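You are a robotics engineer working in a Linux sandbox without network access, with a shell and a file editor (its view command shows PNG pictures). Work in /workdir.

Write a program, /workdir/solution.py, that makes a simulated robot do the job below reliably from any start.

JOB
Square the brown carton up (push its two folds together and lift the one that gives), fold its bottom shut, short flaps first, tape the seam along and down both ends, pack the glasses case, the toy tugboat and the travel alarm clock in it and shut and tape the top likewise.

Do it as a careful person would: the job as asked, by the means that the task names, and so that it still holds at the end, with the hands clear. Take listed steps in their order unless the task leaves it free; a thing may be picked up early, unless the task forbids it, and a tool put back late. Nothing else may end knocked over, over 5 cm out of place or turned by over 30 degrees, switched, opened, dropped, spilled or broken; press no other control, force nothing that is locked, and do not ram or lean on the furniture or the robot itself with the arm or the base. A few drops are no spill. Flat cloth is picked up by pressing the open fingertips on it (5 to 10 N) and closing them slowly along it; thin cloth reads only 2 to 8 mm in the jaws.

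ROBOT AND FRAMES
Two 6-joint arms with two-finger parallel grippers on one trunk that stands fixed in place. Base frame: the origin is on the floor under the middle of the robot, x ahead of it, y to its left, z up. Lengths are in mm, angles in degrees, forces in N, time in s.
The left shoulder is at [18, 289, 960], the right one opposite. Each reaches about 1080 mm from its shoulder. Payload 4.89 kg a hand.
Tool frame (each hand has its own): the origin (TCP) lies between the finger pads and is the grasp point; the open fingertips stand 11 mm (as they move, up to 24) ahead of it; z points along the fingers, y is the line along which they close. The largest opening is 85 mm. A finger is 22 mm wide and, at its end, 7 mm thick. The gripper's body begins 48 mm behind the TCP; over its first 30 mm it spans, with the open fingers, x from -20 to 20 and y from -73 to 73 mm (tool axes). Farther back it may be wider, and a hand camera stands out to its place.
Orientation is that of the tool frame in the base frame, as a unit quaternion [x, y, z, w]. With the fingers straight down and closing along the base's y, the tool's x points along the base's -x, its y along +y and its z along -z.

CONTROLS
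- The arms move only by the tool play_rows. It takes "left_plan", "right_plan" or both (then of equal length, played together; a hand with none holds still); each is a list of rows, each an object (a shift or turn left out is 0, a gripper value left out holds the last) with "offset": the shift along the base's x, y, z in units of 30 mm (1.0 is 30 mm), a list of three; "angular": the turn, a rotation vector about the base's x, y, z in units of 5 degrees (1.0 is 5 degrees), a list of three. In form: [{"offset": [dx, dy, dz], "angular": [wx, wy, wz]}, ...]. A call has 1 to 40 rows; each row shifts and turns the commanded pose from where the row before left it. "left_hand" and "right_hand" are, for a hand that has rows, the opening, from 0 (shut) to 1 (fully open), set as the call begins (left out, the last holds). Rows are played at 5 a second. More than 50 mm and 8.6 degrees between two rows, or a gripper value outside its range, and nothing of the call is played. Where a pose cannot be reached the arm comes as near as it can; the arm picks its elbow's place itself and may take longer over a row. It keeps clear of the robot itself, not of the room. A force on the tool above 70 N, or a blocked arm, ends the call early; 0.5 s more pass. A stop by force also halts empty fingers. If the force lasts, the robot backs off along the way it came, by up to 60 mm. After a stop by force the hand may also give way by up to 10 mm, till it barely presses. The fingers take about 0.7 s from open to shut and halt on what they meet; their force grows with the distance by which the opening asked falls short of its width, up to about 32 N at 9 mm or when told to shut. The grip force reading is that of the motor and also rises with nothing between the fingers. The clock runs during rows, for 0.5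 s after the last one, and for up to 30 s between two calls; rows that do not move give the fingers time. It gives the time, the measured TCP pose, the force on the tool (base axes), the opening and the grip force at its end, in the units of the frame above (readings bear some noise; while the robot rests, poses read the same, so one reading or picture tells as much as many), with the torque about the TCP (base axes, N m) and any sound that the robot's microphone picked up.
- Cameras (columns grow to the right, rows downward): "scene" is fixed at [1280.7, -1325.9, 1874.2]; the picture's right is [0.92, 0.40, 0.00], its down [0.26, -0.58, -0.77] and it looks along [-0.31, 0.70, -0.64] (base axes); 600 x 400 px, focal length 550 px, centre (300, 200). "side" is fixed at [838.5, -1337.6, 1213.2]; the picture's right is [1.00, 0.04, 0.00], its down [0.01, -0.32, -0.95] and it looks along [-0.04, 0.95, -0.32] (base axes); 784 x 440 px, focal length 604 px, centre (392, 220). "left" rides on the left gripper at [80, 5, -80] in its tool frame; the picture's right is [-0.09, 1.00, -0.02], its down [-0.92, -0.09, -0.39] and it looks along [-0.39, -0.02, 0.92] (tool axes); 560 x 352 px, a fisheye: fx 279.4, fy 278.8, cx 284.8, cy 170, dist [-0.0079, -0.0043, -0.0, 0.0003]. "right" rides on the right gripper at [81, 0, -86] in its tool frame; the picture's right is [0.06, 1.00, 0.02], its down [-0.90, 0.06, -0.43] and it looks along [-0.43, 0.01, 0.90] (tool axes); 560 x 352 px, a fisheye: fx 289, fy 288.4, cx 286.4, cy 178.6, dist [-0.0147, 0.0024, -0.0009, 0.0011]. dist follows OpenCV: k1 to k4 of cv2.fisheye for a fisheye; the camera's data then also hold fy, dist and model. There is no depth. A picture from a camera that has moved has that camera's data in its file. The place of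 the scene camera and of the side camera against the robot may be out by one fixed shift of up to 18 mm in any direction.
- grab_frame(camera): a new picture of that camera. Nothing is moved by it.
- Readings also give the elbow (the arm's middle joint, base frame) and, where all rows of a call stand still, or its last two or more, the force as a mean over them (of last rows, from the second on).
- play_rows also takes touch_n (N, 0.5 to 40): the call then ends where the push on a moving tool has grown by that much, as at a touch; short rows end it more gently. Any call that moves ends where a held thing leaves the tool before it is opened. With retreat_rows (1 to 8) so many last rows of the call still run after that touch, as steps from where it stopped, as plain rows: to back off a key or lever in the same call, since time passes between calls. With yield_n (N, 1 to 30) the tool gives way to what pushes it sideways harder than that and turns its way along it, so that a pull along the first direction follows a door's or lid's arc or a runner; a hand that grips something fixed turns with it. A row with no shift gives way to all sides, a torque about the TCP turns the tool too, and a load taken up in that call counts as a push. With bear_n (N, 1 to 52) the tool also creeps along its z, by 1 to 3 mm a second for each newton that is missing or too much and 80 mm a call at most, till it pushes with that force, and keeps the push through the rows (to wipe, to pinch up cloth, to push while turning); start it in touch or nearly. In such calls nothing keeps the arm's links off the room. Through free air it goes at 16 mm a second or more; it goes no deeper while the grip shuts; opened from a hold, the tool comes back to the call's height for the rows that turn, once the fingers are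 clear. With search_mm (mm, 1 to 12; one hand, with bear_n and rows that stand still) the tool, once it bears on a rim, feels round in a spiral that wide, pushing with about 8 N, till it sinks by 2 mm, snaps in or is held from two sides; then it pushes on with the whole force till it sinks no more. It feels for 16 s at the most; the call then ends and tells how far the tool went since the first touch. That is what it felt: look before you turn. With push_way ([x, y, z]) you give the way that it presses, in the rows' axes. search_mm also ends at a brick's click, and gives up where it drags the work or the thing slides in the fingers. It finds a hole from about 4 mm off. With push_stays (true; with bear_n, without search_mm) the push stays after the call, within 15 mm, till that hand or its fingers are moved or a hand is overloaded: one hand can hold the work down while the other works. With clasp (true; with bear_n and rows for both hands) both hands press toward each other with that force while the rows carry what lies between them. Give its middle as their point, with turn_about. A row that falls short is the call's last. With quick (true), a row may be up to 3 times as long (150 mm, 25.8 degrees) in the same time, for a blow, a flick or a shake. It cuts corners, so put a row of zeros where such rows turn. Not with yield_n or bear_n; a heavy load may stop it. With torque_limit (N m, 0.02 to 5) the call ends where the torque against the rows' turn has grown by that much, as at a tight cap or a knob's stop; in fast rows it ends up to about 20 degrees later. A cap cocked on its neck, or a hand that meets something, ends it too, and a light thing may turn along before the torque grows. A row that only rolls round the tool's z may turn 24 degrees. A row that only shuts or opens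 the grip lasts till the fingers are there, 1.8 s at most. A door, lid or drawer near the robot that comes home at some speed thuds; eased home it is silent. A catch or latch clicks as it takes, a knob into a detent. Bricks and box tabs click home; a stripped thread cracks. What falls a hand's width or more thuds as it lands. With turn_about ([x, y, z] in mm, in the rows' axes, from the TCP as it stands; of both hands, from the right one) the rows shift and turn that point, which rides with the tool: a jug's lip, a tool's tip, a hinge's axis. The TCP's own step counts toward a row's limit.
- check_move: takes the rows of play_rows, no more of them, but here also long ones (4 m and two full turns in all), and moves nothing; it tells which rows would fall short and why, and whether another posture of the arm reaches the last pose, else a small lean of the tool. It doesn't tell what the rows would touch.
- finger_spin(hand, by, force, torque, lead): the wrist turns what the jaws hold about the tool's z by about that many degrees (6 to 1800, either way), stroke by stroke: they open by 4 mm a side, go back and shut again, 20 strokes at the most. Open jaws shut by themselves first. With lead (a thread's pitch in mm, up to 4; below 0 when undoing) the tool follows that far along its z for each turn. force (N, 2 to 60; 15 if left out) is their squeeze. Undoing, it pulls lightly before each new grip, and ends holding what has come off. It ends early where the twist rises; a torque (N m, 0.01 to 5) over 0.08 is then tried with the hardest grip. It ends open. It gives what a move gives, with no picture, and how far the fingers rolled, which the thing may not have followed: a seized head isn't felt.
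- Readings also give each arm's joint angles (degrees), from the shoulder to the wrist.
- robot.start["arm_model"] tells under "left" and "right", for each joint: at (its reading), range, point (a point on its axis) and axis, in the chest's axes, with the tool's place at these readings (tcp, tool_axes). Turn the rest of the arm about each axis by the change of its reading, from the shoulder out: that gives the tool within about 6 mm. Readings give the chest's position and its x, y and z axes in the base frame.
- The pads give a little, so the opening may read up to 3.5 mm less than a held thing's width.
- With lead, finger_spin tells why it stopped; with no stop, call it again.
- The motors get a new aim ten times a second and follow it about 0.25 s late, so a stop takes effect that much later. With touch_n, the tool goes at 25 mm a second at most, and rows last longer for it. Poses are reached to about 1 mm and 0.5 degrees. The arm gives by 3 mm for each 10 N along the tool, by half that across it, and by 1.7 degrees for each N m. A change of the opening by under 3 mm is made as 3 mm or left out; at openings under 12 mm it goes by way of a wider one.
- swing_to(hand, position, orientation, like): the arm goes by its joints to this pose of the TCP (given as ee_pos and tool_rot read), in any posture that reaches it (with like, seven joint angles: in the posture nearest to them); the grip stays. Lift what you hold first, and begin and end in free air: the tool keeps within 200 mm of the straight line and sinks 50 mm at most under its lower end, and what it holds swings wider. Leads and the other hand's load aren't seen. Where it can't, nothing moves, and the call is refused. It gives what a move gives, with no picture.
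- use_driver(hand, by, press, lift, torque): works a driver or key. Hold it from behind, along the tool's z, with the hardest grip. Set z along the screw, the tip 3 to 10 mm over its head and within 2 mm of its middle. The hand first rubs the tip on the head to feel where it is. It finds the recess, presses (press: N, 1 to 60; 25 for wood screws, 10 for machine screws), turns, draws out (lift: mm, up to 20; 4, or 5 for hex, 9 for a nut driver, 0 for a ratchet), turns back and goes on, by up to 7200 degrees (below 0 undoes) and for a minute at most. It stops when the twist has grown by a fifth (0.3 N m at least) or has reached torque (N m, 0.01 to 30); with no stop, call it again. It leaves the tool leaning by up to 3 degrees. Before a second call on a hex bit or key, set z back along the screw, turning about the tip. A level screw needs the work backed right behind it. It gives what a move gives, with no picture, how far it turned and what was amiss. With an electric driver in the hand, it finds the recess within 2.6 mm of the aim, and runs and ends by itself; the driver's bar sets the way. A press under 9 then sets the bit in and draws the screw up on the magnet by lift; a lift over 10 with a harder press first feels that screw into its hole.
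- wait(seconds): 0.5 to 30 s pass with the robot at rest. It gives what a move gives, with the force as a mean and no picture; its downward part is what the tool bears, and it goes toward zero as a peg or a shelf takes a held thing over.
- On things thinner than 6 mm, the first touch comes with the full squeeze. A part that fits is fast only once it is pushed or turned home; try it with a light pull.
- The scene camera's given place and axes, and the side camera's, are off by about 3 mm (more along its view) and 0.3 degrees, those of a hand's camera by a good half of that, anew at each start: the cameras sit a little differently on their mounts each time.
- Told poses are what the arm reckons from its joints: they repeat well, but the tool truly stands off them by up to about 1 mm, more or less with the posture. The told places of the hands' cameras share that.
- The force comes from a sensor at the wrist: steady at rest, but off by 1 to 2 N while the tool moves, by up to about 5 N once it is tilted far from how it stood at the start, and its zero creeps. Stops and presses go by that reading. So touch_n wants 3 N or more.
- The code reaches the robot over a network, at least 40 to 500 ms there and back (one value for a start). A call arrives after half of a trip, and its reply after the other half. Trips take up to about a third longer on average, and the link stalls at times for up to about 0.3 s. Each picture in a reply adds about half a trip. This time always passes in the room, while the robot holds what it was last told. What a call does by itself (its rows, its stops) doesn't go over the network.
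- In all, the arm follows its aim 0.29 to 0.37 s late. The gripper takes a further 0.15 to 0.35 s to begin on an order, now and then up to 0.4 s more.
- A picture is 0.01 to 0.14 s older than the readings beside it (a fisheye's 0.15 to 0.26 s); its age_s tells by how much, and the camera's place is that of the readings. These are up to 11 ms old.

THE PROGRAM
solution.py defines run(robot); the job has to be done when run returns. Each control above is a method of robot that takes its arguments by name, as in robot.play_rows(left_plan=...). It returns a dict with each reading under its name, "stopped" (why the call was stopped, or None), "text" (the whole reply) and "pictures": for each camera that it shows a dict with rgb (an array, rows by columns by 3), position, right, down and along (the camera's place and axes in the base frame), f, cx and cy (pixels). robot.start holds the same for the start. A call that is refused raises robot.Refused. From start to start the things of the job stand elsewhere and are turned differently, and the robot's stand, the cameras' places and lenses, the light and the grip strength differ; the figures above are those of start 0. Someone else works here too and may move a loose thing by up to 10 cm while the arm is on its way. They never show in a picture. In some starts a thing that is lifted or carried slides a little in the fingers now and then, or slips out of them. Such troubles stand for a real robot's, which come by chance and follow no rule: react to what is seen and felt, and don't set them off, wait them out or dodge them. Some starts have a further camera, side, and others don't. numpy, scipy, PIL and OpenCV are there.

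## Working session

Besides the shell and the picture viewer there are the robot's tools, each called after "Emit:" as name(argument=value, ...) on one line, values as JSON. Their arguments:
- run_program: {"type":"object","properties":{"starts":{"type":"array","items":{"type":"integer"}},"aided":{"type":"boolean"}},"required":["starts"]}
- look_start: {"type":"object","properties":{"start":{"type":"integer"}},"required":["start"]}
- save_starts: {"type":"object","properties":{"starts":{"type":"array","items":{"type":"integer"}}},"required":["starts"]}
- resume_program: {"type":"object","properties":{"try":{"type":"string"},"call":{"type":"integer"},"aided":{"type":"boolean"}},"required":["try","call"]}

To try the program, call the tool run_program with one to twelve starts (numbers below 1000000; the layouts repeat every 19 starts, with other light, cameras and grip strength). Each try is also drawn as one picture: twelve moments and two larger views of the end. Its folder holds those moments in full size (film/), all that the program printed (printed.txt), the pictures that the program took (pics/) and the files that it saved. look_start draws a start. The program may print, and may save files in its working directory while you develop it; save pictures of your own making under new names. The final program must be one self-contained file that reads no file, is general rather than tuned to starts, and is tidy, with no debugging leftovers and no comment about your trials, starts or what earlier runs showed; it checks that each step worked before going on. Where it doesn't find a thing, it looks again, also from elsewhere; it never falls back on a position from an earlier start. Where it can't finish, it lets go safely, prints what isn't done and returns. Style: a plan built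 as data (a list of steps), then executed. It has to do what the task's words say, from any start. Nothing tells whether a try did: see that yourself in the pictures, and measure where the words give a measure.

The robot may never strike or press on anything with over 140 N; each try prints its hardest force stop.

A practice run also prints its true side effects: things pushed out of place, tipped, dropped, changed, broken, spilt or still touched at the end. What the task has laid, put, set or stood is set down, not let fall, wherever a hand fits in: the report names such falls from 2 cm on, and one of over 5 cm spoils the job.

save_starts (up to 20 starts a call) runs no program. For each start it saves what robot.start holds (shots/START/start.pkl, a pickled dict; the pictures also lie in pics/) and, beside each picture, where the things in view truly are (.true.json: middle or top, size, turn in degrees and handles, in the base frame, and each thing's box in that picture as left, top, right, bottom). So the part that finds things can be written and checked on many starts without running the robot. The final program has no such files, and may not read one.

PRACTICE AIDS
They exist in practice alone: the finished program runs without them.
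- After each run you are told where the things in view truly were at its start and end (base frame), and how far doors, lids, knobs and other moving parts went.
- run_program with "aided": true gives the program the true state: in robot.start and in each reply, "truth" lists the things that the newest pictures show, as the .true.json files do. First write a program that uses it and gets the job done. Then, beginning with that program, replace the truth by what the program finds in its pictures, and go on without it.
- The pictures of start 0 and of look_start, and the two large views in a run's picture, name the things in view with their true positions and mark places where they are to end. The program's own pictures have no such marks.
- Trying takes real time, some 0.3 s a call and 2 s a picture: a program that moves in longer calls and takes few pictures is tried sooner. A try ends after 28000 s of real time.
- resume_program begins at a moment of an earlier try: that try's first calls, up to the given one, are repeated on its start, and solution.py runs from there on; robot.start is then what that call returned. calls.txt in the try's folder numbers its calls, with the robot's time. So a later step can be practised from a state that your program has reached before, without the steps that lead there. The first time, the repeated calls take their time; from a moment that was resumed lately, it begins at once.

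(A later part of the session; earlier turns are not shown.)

View /tmp/a.png

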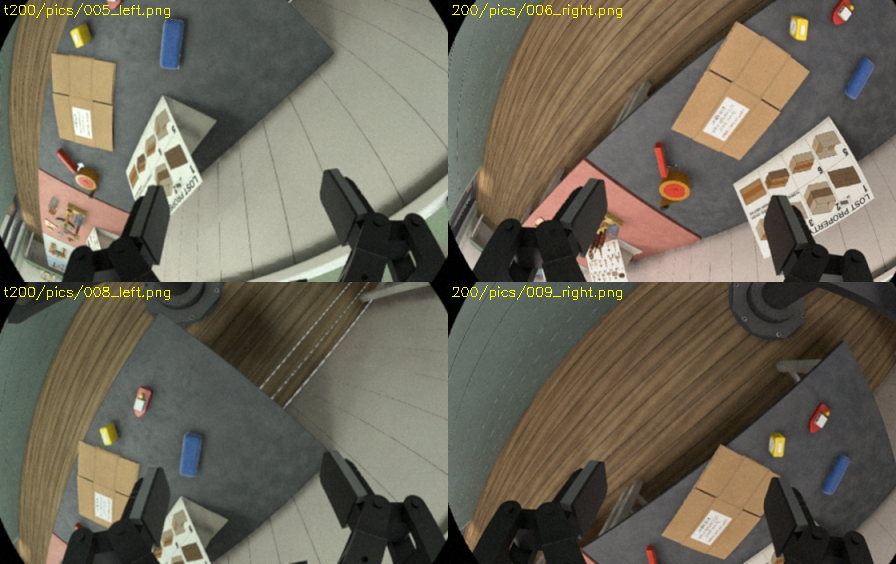

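```bash
cd /workdir && wc -l src/*.py
```

```text
  109 src/a_geometry.py
  159 src/b_arm.py
  127 src/c_motion.py
  193 src/d_vision.py
   78 src/e_things.py
  272 src/f_moves.py
  179 src/g_bench.py
  162 src/h_worker.py
  429 src/i_steps.py
 1708 total
```

```bash
cd /workdir && cat src/d_vision.py && cat dev/vis3.py
```

```text
# ---------------------------------------------------------------- seeing

AHEAD = (700, 0)
HALF_TABLE = np.array([600, 350])
Fit = collections.namedtuple('Fit', 'pose quality cover')


def prism(outline, low, high):
    return np.array([(x, y, z) for x, y in outline for z in (low, high)], float)


def block(*spans):
    return np.array(list(itertools.product(*spans)), float)


def circle(x, y, radius):
    return [(x + radius * cos(a), y + radius * sin(a)) for a in range(0, 360, 20)]


def corners(box):
    return apply(box[0], block(*[(-h, h) for h in box[1]]))


class Sight:
    """A hand camera's picture, cast onto a rectangle of a plane and divided into cells."""

    def __init__(self, shot, plane, half, cell=2.0):
        picture, (centres, radii) = shot
        self.plane, self.half, self.cell = plane, np.array(half[:2], float), cell
        self.eye = apply(inv(plane), picture['position'])
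        u, v = np.meshgrid(*[np.arange(-h, h, cell, dtype=np.float32) for h in self.half])
        self.points = apply(plane, np.stack([u, v, 0 * u], -1))
        rays = self.points - picture['position']
        rays /= np.linalg.norm(rays, axis=-1, keepdims=True)
        x, y, z = (rays @ picture[axis] for axis in ('right', 'down', 'along'))
        angle = np.arctan2(np.hypot(x, y), z)
        scale = angle * np.polyval([*picture['dist'][::-1], 1], angle ** 2) / (np.hypot(x, y) + 1e-9)
        column = np.float32(picture['cx'] - 0.5 + picture['f'] * scale * x)
        row = np.float32(picture['cy'] - 0.5 + picture['fy'] * scale * y)
        height, width = picture['rgb'].shape[:2]
        self.seen = (angle < 0.93) & (column > 1) & (column < width - 2) & (row > 1) & (row < height - 2)
        self.colour = np.log(cv2.remap(np.float32(picture['rgb']), column, row, cv2.INTER_LINEAR) + 4)
        toward = centres - picture['position']
        tangent = (toward ** 2).sum(-1) - radii ** 2
        behind = (rays[::3, ::3] @ toward[tangent > 0].T > np.sqrt(tangent[tangent > 0])).any(-1)
        self.seen &= cv2.resize(np.uint8(behind), self.seen.shape[::-1]) == 0

    def cast(self, points):
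        """Outline, in cells, of a convex body as it appears on the plane."""
        local = apply(inv(self.plane), points) - self.eye
        flat = self.eye[:2] + local[:, :2] * (self.eye[2] / np.maximum(-local[:, 2:], 20))
        return cv2.convexHull(np.float32((flat + self.half) / self.cell))[:, 0]

    def covered(self, bodies):
        return filled(map(self.cast, bodies), self.seen.shape)

    def balance(self, where=True):
        """Takes the table's grey, as it appears in `where`, for neutral."""
        dull = self.seen & where & (np.ptp(self.colour, axis=-1) < 0.33)
        if dull.sum() > 200:
            grey = np.median(self.colour[dull], 0)
            near = dull & (np.ptp(self.colour - grey, axis=-1) < 0.12) & (np.abs(self.colour - grey)[..., 1] < 0.35)
            self.colour = self.colour - (np.median(self.colour[near], 0) if near.any() else grey)
        return self

    def shows(self, tint):
        """For each cell, from -1 (surely not of this tint) over 0 (unseen, or white) to 1 (surely so)."""
        r, g, b = np.moveaxis(self.colour, -1, 0)
        white = np.minimum(b - 0.35, 0.25 - np.abs(r - b))
        margin = {'blue': lambda: b - r - 0.22,
                  'red': lambda: np.minimum(r - 2 * g + b - 0.15, r - g - 0.33),
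                  'yellow': lambda: np.minimum(g - b - 0.25, 2 * g - r - b - 0.2),
                  'brown': lambda: np.minimum(r - b - 0.2, 0.5 - r + g),
                  'white': lambda: white,
                  'printed': lambda: cv2.morphologyEx(cv2.medianBlur(white * self.seen, 3), cv2.MORPH_CLOSE, np.ones((81, 81))),
                  'grey': lambda: np.minimum(2 * (0.12 - np.ptp(self.colour, axis=-1)), 0.3 - g)}[tint]()
        return np.float32(np.clip(margin / 0.1, np.clip(white / 0.1, -1, 0), 1) * self.seen)


def filled(outlines, shape):
    mask = np.zeros(shape, np.uint8)
    for outline in outlines:
        cv2.fillConvexPoly(mask, np.int32(16 * outline), 1, shift=4)
    return mask > 0


def enclosed(values, outlines):
    """Sum of a map within the union of convex outlines."""
    points = np.vstack(outlines)
    low, high = np.clip([points.min(0) - 1, points.max(0) + 2], 0, values.shape[::-1]).astype(int)
    window = values[low[1]:high[1], low[0]:high[0]]
    return float(window[filled([outline - low for outline in outlines], window.shape)].sum()) if window.size else 0


def fit(sights, tint, bodies, guesses, posed):
    """Finds the pose, posed(x, y, angle), in which convex bodies cover their tint best."""
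    def pose_of(p):
        return posed(p[0], p[1], math.degrees(p[2] / size))

    def cost(p):
        there = [apply(pose_of(p), body) for body in bodies]
        return -sum(enclosed(values, [sight.cast(body) for body in there]) for sight, values in zip(sights, maps))

    def descend(p, reach, within):
        simplex = np.vstack([p, p + reach * np.eye(3)])
        return minimize(cost, p, method='Nelder-Mead', options={'initial_simplex': simplex, 'xatol': within, 'fatol': 1e9}).x

    size = np.abs(np.vstack(bodies)[:, :2]).max()
    maps = [cv2.GaussianBlur(sight.shows(tint), (0, 0), min(size / 30, 4)) for sight in sights]
    starts = sorted((np.array([x, y, math.radians(yaw) * size]) for x, y, yaw in guesses), key=cost)[:4]
    best = descend(min((descend(p, size / 5, 2) for p in starts), key=cost), 3, 0.1)
    return Fit(pose_of(best), likeness(sights, tint, bodies, pose_of(best)), -cost(best))


def likeness(sights, tint, bodies, pose):
    """From 0 to 1: how much of the bodies' outline is seen, with their tint within it and none without."""
    inside, outside, rim = [], [], 0
    for sight in sights:
        values = sight.shows(tint)
        mask, brush = np.uint8(sight.covered([apply(pose, body) for body in bodies])), np.ones((3, 3), np.uint8)
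        inner = cv2.erode(mask, brush, iterations=2) > cv2.erode(mask, brush, iterations=5)
        outer = cv2.dilate(mask, brush, iterations=5) > cv2.dilate(mask, brush, iterations=2)
        inside += list(values[inner & (values != 0)] > 0)
        outside += list(values[outer & sight.seen] <= 0)
        rim = max(rim, np.count_nonzero(values[inner]) / max(inner.sum(), 1))
    return np.mean(inside or 0) * np.mean(outside or 0) * math.sqrt(rim)


def doubt(sights, tint, bodies):
    """From -1 to 1: how much better bodies would cover their tint if they lay a finger's width aside, or nowhere."""
    def gain(others):
        changes = np.concatenate([(values * (sight.covered(others) * 1 - mask)).ravel()
                                  for sight, values, mask in zip(sights, maps, masks)])
        return changes.sum() / (np.abs(changes).sum() + 60)

    maps, masks = [sight.shows(tint) for sight in sights], [sight.covered(bodies) for sight in sights]
    return max([gain([])] + [gain([body + (x, y, 0) for body in bodies]) for x, y in circle(0, 0, 18)[::2]])


def search(sights, tint, bodies):
    """Tries the bodies on each patch of their tint that has about the right size; returns the best fit."""
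    middle = (bodies[-1].min(0) + bodies[-1].max(0)) / 2
    footprint = sum(cv2.contourArea(cv2.convexHull(np.float32(body[:, :2]))) for body in bodies)
    spots = []
    for sight in sights:
        solid = cv2.morphologyEx(np.uint8(sight.shows(tint) > 0), cv2.MORPH_OPEN, np.ones((3, 3), np.uint8))
        _, _, stats, centres = cv2.connectedComponentsWithStats(solid)
        for area, centre in zip(stats[1:, 4] * sight.cell ** 2, centres[1:] * sight.cell - sight.half):
            spot = centre + (sight.eye[:2] - centre) * middle[2] / sight.eye[2]
            if 0.08 < area / footprint < 6 and all(np.linalg.norm(spot - other) > 25 for other in spots):
                spots.append(spot)
    fits = [fit(sights, tint, bodies, [(*(spot - apply(turn(Z, yaw), middle)[:2]), yaw) for yaw in range(0, 360, 20)],
                lambda x, y, yaw: sights[0].plane @ placed(x, y, 0, yaw)) for spot in spots]
    return max(fits, key=lambda found: found.quality ** 3 * found.cover, default=Fit(None, 0, 0))


def table_level(shots):
    """Height of the level plane on which two pictures agree best."""
    def agreement(z):
        sights = [Sight(shot, frame((*AHEAD, z)), (300, 400), 5) for shot in shots]
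        one, two = (np.tanh(30 * (cv2.GaussianBlur(sight.colour, (0, 0), 1) - cv2.GaussianBlur(sight.colour, (0, 0), 2)).sum(-1))
                    for sight in sights)
        both = cv2.erode(np.uint8(sights[0].seen & sights[1].seen), np.ones((9, 9), np.uint8)) > 0
        return (one * two)[both].sum() / math.sqrt((one ** 2)[both].sum() * (two ** 2)[both].sum() + 1e-9)

    rough = max(range(620, 840, 15), key=agreement)
    return float(max(range(rough - 10, rough + 11, 2), key=agreement))


def table_pose(shots, level):
    """Pose of the table-sized rectangle that holds the most grey and has the sharpest edges."""
    def rectangle(yaw):
        grey, sharp = (cv2.warpAffine(m, cv2.getRotationMatrix2D((200, 200), yaw, 1), (400, 400)) for m in (votes, edges))
        columns, rows = (2 * HALF_TABLE // 5 + 1).tolist()
        score = cv2.boxFilter(grey, -1, (columns, rows), normalize=False, borderType=cv2.BORDER_CONSTANT)
        for (axis, reach, line), side in itertools.product(((1, columns // 2, (1, rows)), (0, rows // 2, (columns, 1))), (-1, 1)):
            rim = sharp * (np.roll(grey, 3 * side, axis) > 0)
            score += 3 * np.roll(cv2.boxFilter(rim, -1, line, normalize=False), -reach * side, axis)
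        _, most, _, (column, row) = cv2.minMaxLoc(score)
        return most, plane @ turn(Z, yaw) @ frame((5 * column - 1000, 5 * row - 1000, 0))

    plane = frame((*AHEAD, level))
    sights = [Sight(shot, plane, (1000, 1000), 5) for shot in shots]
    for sight in sights:
        sight.seen &= ~sight.covered([corners(BODY[0])])
        sight.balance(np.linalg.norm(sight.points[..., :2] - AHEAD, axis=-1) < 250)
    agreed, seen = sum(sight.shows('grey') > 0 for sight in sights), sum(sight.seen * 1 for sight in sights)
    votes = np.float32(np.where(agreed > 0.6 * seen, np.minimum(seen, 2) / 2, np.where(seen > 0, -0.4, -0.05)))
    edges = np.float32(sum(np.tanh(8 * np.sqrt(np.square(np.gradient(sight.colour, axis=(0, 1))).sum((0, 3)))) * sight.seen
                           for sight in sights))
    return max((rectangle(yaw) for yaw in np.arange(0, 180, 0.5)), key=lambda found: found[0])[1]
"""survey test on all overview sets: level, outline, things. args: data numbers or run names; I=1 draws"""
exec(open('/workdir/dev/off.py').read())
import os
def seen(w,name,fits,sights):
    f,shape=max(fits,key=lambda p:(p[0].quality>0.35,p[0].cover)); T=TRUE.places[name]; k=[p[1] is shape for p in fits].index(True); SI[name]=sights
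    e=(999,0) if f.pose is None else (np.linalg.norm((f.pose-T)[:2,3]),wrap(yaw_of(f.pose)-yaw_of(T),180))
    OUT[name]='%s%s %.2f %.0f/%.0f'%(name.split()[-1][:4],'*'*k,f.quality,*e) if f.quality<0.62 or e[0]>10 or abs(e[1])>8 else '.'
def overview_of(a):
    if a.isdigit():
        D=pickle.load(open('/workdir/data/%s.pkl'%a,'rb')); n=int(a)%19; shots=[]
        for tag,cam,p,t,aim,op in D:
            if tag in('down','ahead') and cam in HANDS:
                B=[arm_balls(d[1],joints_for(d[1],d[4]),hand_balls(85)) for d in D if d[0]==tag and d[1] in HANDS]; shots.append((tag,(p,tuple(map(np.concatenate,zip(*B))))))
        z=[x for d in D for x in (d[3].get('things',d[3]) if isinstance(d[3],dict) else d[3]) if x['name']=='glasses case'][0]['centre'][2]-16
        return n,[s for t,s in sorted(shots,key=lambda s:s[0])],z
    n=int(a.split('start')[1])%19; files=[p for p in sorted(glob.glob('/workdir/runs/%s/pics/*t.png'%a)) if '000_' not in p][:4]; shots=[]
    for k,p in enumerate(files):
        B=[arm_balls(h,joints_for(h,lookout(h,*[(150,15),(0,-10)][k//2])),hand_balls(85)) for h in HANDS]; shots.append((pic(p),tuple(map(np.concatenate,zip(*B)))))
    try: z=pickle.load(open('/workdir/runs/%s/state01.pkl'%a,'rb'))['table']
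    except Exception: z=718
    return n,shots,z
for a in sys.argv[1:]:
    n,shots,z=overview_of(a); TRUE=bench(n); lv=table_level(shots[2:]); line='%s dz%+.0f'%(a,lv-z)
    for level in ([lv] if os.environ.get('L') else [z]):
        w=fresh(); w.table=level; OUT={}; SI={}; w.find_table(shots)
        d=apply(inv(TRUE.top),w.top[:3,3]); line+=' | T %.0f,%.0f %.0f '%(d[0],d[1],wrap(yaw_of(w.top)-yaw_of(TRUE.top),180))+' '.join(OUT.values())
    print(line,flush=True)
    if os.environ.get('I'):
        name={'l':LEAFLET,'c':CARTON}[os.environ['I']]; sh=w.shapes[name]
        im=np.hstack([np.vstack(paint(s,sh.tint,[apply(w.places[name],b) for b in sh.bodies] if name in w.places else [])) for s in SI[name]]); Image.fromarray(cv2.resize(im,None,fx=.42,fy=.42,interpolation=cv2.INTER_AREA)).save('/tmp/a.png')
```

```bash
cd /workdir && cat src/e_things.py src/g_bench.py
```

```text
# ---------------------------------------------------------------- the things, each in a frame that lies on the table

Shape = collections.namedtuple('Shape', 'name tint bodies bounds balls', defaults=[NOTHING])
CARTON, GUN, CASE, BOAT, CLOCK, LEAFLET = 'carton', 'tape gun', 'glasses case', 'toy tugboat', 'alarm clock', 'leaflet'
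GOODS = (CASE, BOAT, CLOCK)
HALF_LENGTH, HALF_WIDTH, HALF_HEIGHT, FLAP = 113.75, 78.5, 50.0, 74.0
AJAR = 45.0
ROLLER = np.array([141.5, -50.5, 29])


def card(*bodies):
    points = np.vstack(bodies)
    return Shape(CARTON, 'brown', list(bodies), np.column_stack([points.min(0), points.max(0)]))


def lying(near, far):
    return card(block((-HALF_LENGTH, HALF_LENGTH), (-near, far), (0, 2 * HALF_WIDTH)))


def standing(middle, short=0, near=0, far=None):
    """The carton with its middle at that height; its upper short flaps, and the long ones at -y and +y, are folded by these angles."""
    def flap(out, hinge, half, angle):
        return np.array([out * hinge + np.cross(Z, out) * along + Z * rim + leaning(-out, angle) * up
                         for along in (-half, half) for up in (0, FLAP)])

    rim = middle + HALF_HEIGHT
    return card(*[flap(out, HALF_LENGTH, HALF_WIDTH - 5, short) - 4 * Z for out in (-X, X)],
                flap(-Y, HALF_WIDTH, HALF_LENGTH - 5, near), flap(Y, HALF_WIDTH, HALF_LENGTH - 5, near if far is None else far),
                block((-HALF_LENGTH, HALF_LENGTH), (-HALF_WIDTH, HALF_WIDTH), (0, rim)))


def closed(middle):
    """The carton with its upper flaps down; its bounds leave them room to spring back."""
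    return standing(middle, 90, 90)._replace(bounds=standing(middle, 90, AJAR).bounds)


def small(name, tint, size, outline, low, high):
    """A thing to be packed. Its tint shows within an outline, of which the half at +y is given, between two heights."""
    x, y, z = np.array(size) / 2
    body = prism([(u, side * v) for u, v in outline for side in (-1, 1)], low, high)
    return Shape(name, tint, [body], ((-x, x), (-y, y), (0, 2 * z)),
                 block(np.array([-1, 0, 1]) * max(x - y, 0), [0], [z], [max(y, z) + 6]))


def tent(*profile):
    """The standing leaflet; as the light falls, its front shows alone or together with its prop."""
    body = np.array([(x, y, z) for x in (-210, 210) for y, z in profile], float)
    return Shape(LEAFLET, 'printed', [body], ((-210, 210), (-96, 96), (0, 265)))


FLAT = card(block((-185, 185), (-123, 123), (2, 9)))._replace(
    balls=block(np.linspace(-185, 185, 13), np.linspace(-123, 123, 9), [5], [0]))
LABEL = block((25, 125), (-30, 30), [8])
TAPE_ROLL = prism(circle(38, 10, 55) + circle(141, -50, 14), 0, 56)
HUB = prism(circle(36.5, 10, 36), 54, 55)
TAPE_GUN = Shape(GUN, 'red', [block((-153, -26), (-26, -6), (13, 46)), HUB], ((-154, 154), (-63, 63), (0, 58)),
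                 np.array([(x, y, 29, 34) for x, y in circle(38, 10, 23)[::3] + [(95, -20), (130, -40)]]
                          + [(x, -16, 29, 22) for x in (-50, -90, -132)]))
GLASSES_CASE = small(CASE, 'blue', (140, 52, 32), [(-70, 18), (-62, 26), (62, 26), (70, 18)], 4, 28)
SHAPES = [
    tent((-96, 0), (40, 265)),
    tent((-96, 0), (40, 265), (96, 0)),
    TAPE_GUN,
    FLAT,
    GLASSES_CASE,
    small(CASE, 'blue', (140, 32, 52), [(-69, 14), (69, 14)], 4, 48),
    small(BOAT, 'red', (92, 42, 44), [(-46, 14), (-36, 21), (15, 21), (46, 0)], 6, 22),
    small(BOAT, 'red', (92, 60, 42), [(-44, 11), (44, 11)], 2, 40),
    small(CLOCK, 'yellow', (30, 56, 54), [(-14, 27), (14, 27)], 3, 49),
    small(CLOCK, 'yellow', (54, 56, 30), [(-26, 27), (26, 27)], 2, 28)]


def box_around(pose, bounds):
    return pose @ frame(np.mean(bounds, 1)), np.ptp(bounds, axis=1) / 2




# ---------------------------------------------------------------- finding the things

class Bench(Arms):
    """The arms together with what they have found out about the table and the things on it."""

    def __init__(self, robot):
        super().__init__(robot)
        self.top = None
        self.places, self.shapes, self.mounts, self.doubts = {}, {}, {}, {}
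        self.forms = {shape.name: [each for each in SHAPES if each.name == shape.name] for shape in SHAPES}

    def note(self, name, pose, shape=None):
        self.places[name], self.shapes[name] = pose, shape or self.shapes[name]
        self.things[name] = box_around(pose, self.shapes[name].bounds)
        if name == LEAFLET:
            self.things[name] = box_around(pose @ frame((0, -96, 0)) @ turn(X, -24), ((-210, 210), (0, 170), (0, 295)))

    def shot(self, hand):
        picture = self.robot.grab_frame(camera=hand)['pictures'][hand]
        axes = Rotation.from_matrix(np.column_stack([picture[axis] for axis in ('right', 'down', 'along')])).as_matrix()
        self.mounts[hand] = inv(self.pose(hand)) @ frame(picture['position'], axes)
        return picture, tuple(map(np.concatenate, zip(*[self.balls(each) for each in HANDS])))

    def sight(self, shot, without):
        """The table as a picture shows it, without some of the known things."""
        sight = Sight(shot, self.top, HALF_TABLE - 10, 1.5)
        sight.seen &= ~sight.covered([corners(BODY[0])])
        sight.seen &= ~sight.covered([apply(self.places[name], body * 1.04) for name in without
                                      for body in self.shapes[name].bodies + [TAPE_ROLL] * (name == GUN)])
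        return sight.balance()

    def others(self, name):
        return [other for other in self.places if other != name and other in self.things]

    def on_table(self, points):
        """How far points lie within the table's edges."""
        return (HALF_TABLE - np.abs(apply(inv(self.top), points)[..., :2])).min(-1)

    def rest(self, *hands):
        for hand in hands:
            if distance(self.aim[hand], lookout(hand))[0] > 5:
                self.travel(hand, lookout(hand))

    def make_way(self, hand, poses):
        """Takes the other arm aside if it is near to where a hand is to go."""
        if mutual_gap(self.balls(hand, joints_for(hand, poses)), self.balls(OTHER[hand])).min() < 60:
            self.rest(OTHER[hand])

    def overview(self):
        """Pictures of the whole table, taken by both hands from high up."""
        shots = []
        for ahead, lean in ((150, 15), (0, -10)):
            self.play({hand: lookout(hand, ahead, lean) for hand in HANDS}, rest=3, grips=dict.fromkeys(HANDS, STROKE))
            shots += [self.shot(hand) for hand in HANDS]
        return shots

    def look(self, box, margin, sides, tilts=(0, 15, 30, 45, 55)):
        """Takes a camera to where it sees all of a box, leaning toward one of the sides, and takes a picture."""
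        points, views = corners(box), []
        target = points.mean(0)
        for hand, side in sides.items():
            poses, costs = [], []
            for tilt, around, roll in itertools.product(tilts, range(-50, 51, 25), range(0, 360, 30)):
                toward = apply(turn(Z, around), unit(side * (1, 1, 0)))
                camera = tool_at(target, leaning(toward, tilt), toward) @ turn(Z, roll)
                local = apply(inv(camera), points)
                back = max(((np.abs(local[:, :2]) + margin) / (0.9, 0.42) - local[:, 2:]).max(), 250)
                poses.append(camera @ frame(-Z * back) @ turn(X, -9) @ inv(self.mounts[hand]))
                costs.append(tilt + back / 10 + abs(around) / 3)
            q = joints_for(hand, np.array(poses))
            for k in np.flatnonzero(joint_room(q) > 6):
                views.append((costs[k] + 0.1 * np.abs(q[k] - self.joints(hand)).max(), hand, poses[k], q[k]))
        for _, hand, pose, q in sorted(views, key=lambda view: view[0]):
            balls, resting = self.balls(hand, q, STROKE), self.balls(OTHER[hand], joints_for(OTHER[hand], lookout(OTHER[hand])))
            if min(own_gap(balls), self.room_gap(balls), mutual_gap(balls, resting)) > 25:
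                if box_gap(self.balls(OTHER[hand]), box) < 150:
                    self.rest(OTHER[hand])
                self.make_way(hand, [pose])
                self.travel(hand, pose, STROKE)
                return self.shot(hand)
        raise Trouble('no camera gets the view that is needed')

    def is_taped(self, top):
        """Whether a band of another colour shows along the seam and down each end of the carton."""
        def share(shot, face, length, contrast):
            sight = Sight(shot, face, (length / 2, 60), 1)
            colour = cv2.blur(sight.colour, (5, 1))
            middle, sides = np.median(colour[48:72], 0), np.median(np.vstack([colour[:24], colour[-24:]]), 0)
            print('   ', (100 * np.linalg.norm(middle - sides, axis=-1))[::int(length / 10)].round().astype(int))  # DEBUG
            return np.mean(np.linalg.norm(middle - sides, axis=-1) > contrast)

        place, shares = self.places[CARTON], []
        for end in (place, place @ turn(Z, 180)):
            shot = self.look(box_around(end, ((40, HALF_LENGTH), (-60, 60), (top - 70, top))), 25, dict.fromkeys(HANDS, end[:3, 0]), (45, 55))
            shares += [share(shot, end @ frame((55, 0, top)), 110, 0.07),
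                       share(shot, end @ frame((HALF_LENGTH, 0, top - 23)) @ turn(Y, 90), 36, 0.3)]
        return min(shares) > 0.7

    def recognise(self, name, sights, least):
        """Notes where, and in which of its forms, the sights show a thing. Returns whether they do so well enough."""
        fits = [(search(sights, shape.tint, shape.bodies), shape) for shape in self.forms[name]]
        (pose, quality, _), shape = max(fits, key=lambda pair: (pair[0].quality > least, pair[0].cover * (1 + 0.01 * (pair is fits[0]))))
        seen(self, name, fits, sights)  # DEBUG
        if quality <= least:
            return False
        middle = frame(np.mean(shape.bounds, 1))
        ways = [pose, pose @ middle @ turn(Z, 180) @ inv(middle)]
        if shape is FLAT:
            pose = max(ways, key=lambda way: sum(sight.shows('white')[sight.covered([apply(way, LABEL)])].clip(0).sum()
                                                 for sight in sights))
        elif name == CARTON:
            pose = min(ways, key=lambda way: way[1, 0])
        self.note(name, pose, shape)
        return True

    def locate(self, name):
        """Finds a thing anew: where it was, then around there, then anywhere on the table."""
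        misses = 0
        for _ in range(6):
            before = self.things[name]
            sides = {hand: shoulder(hand) - before[0][:3, 3] for hand in HANDS}
            if len(self.shapes[name].bodies) > 2:
                sides = {hand: MIRROR[hand] * before[0][:3, 0] for hand in HANDS}
            shot = self.look(before, 25 + 0.3 * before[1][2] + 60 * (misses % 2), sides)
            if self.recognise(name, [self.sight(shot, self.others(name))], 0.55):
                shift = distance(before[0], self.things[name][0])[0]
                if shift > 7:
                    self.doubts.pop(name, None)
                if shift < 40:
                    return self.places[name]
            else:
                misses += 1
                if misses % 2 == 0:
                    self.rest(*HANDS)
                    self.find_all(self.overview())
        raise Trouble('the %s is not to be seen as it should be' % name)

    def find_all(self, shots):
        """Looks for every thing in the pictures; returns the names of those it did not find."""
        found = []
        for name in self.forms:
            if self.recognise(name, [self.sight(shot, found) for shot in shots], 0.35):
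                found.append(name)
        return [name for name in self.forms if name not in found]

    def bare_spot(self, shots):
        """A spot of the table within easy reach, far from the things and from all that shows a colour."""
        spots = block(range(400, 850, 25), range(-400, 401, 25), [self.table])
        free = [box_gap((spots[:, None], np.zeros(1)), box) for box in self.things.values()] + [self.on_table(spots)]
        for sight in (self.sight(shot, []) for shot in shots):
            coloured = sight.points[cv2.blur(np.ptp(sight.colour, axis=-1) * sight.seen, (7, 7)) > 0.45][::20]
            free.append(np.linalg.norm(spots[:, None] - coloured, axis=-1).min(-1, initial=110))
        return spots[np.argmax(np.min(free, 0) - 0.1 * np.linalg.norm(spots[:, :2] - AHEAD, axis=1))]

    def feel_table(self, spot):
        """Touches the table with shut fingers, for its exact height."""
        hand = 'left' if spot[1] > 0 else 'right'
        self.travel(hand, tool_at(spot + 25 * Z, Z, -X, (0, 0, fingertip(0))), 0)
        if not self.shift({hand: -100 * Z}, step=3, touch_n=4):
            raise Trouble('the table is not where it seems to be')
        self.shift({hand: 6 * Z}, rest=3)
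        self.press({hand: -Z}, 8, 3.3, self.forces())
        self.table = self.pose(hand)[2, 3] - fingertip(0)
        self.shift({hand: 60 * Z})
        self.rest(hand)

    def find_table(self, shots):
        self.top, self.places, self.things = table_pose(shots, self.table), {}, {}
        missing = self.find_all(shots)
        marker = self.places[LEAFLET][:3, 3] if LEAFLET in self.places else 2 * self.top[:3, 3]
        side = np.sign(apply(inv(self.top), marker)[1])
        self.things['wall'] = (self.top @ frame((0, side * (HALF_TABLE[1] + 200), 0)), np.array([2500, 200, 2000]))
        return missing


def lookout(hand, ahead=0, lean=-10):
    return tool_at((520 + ahead, 230 if hand == 'left' else -400, 1250), leaning(-X, lean), -X)
```

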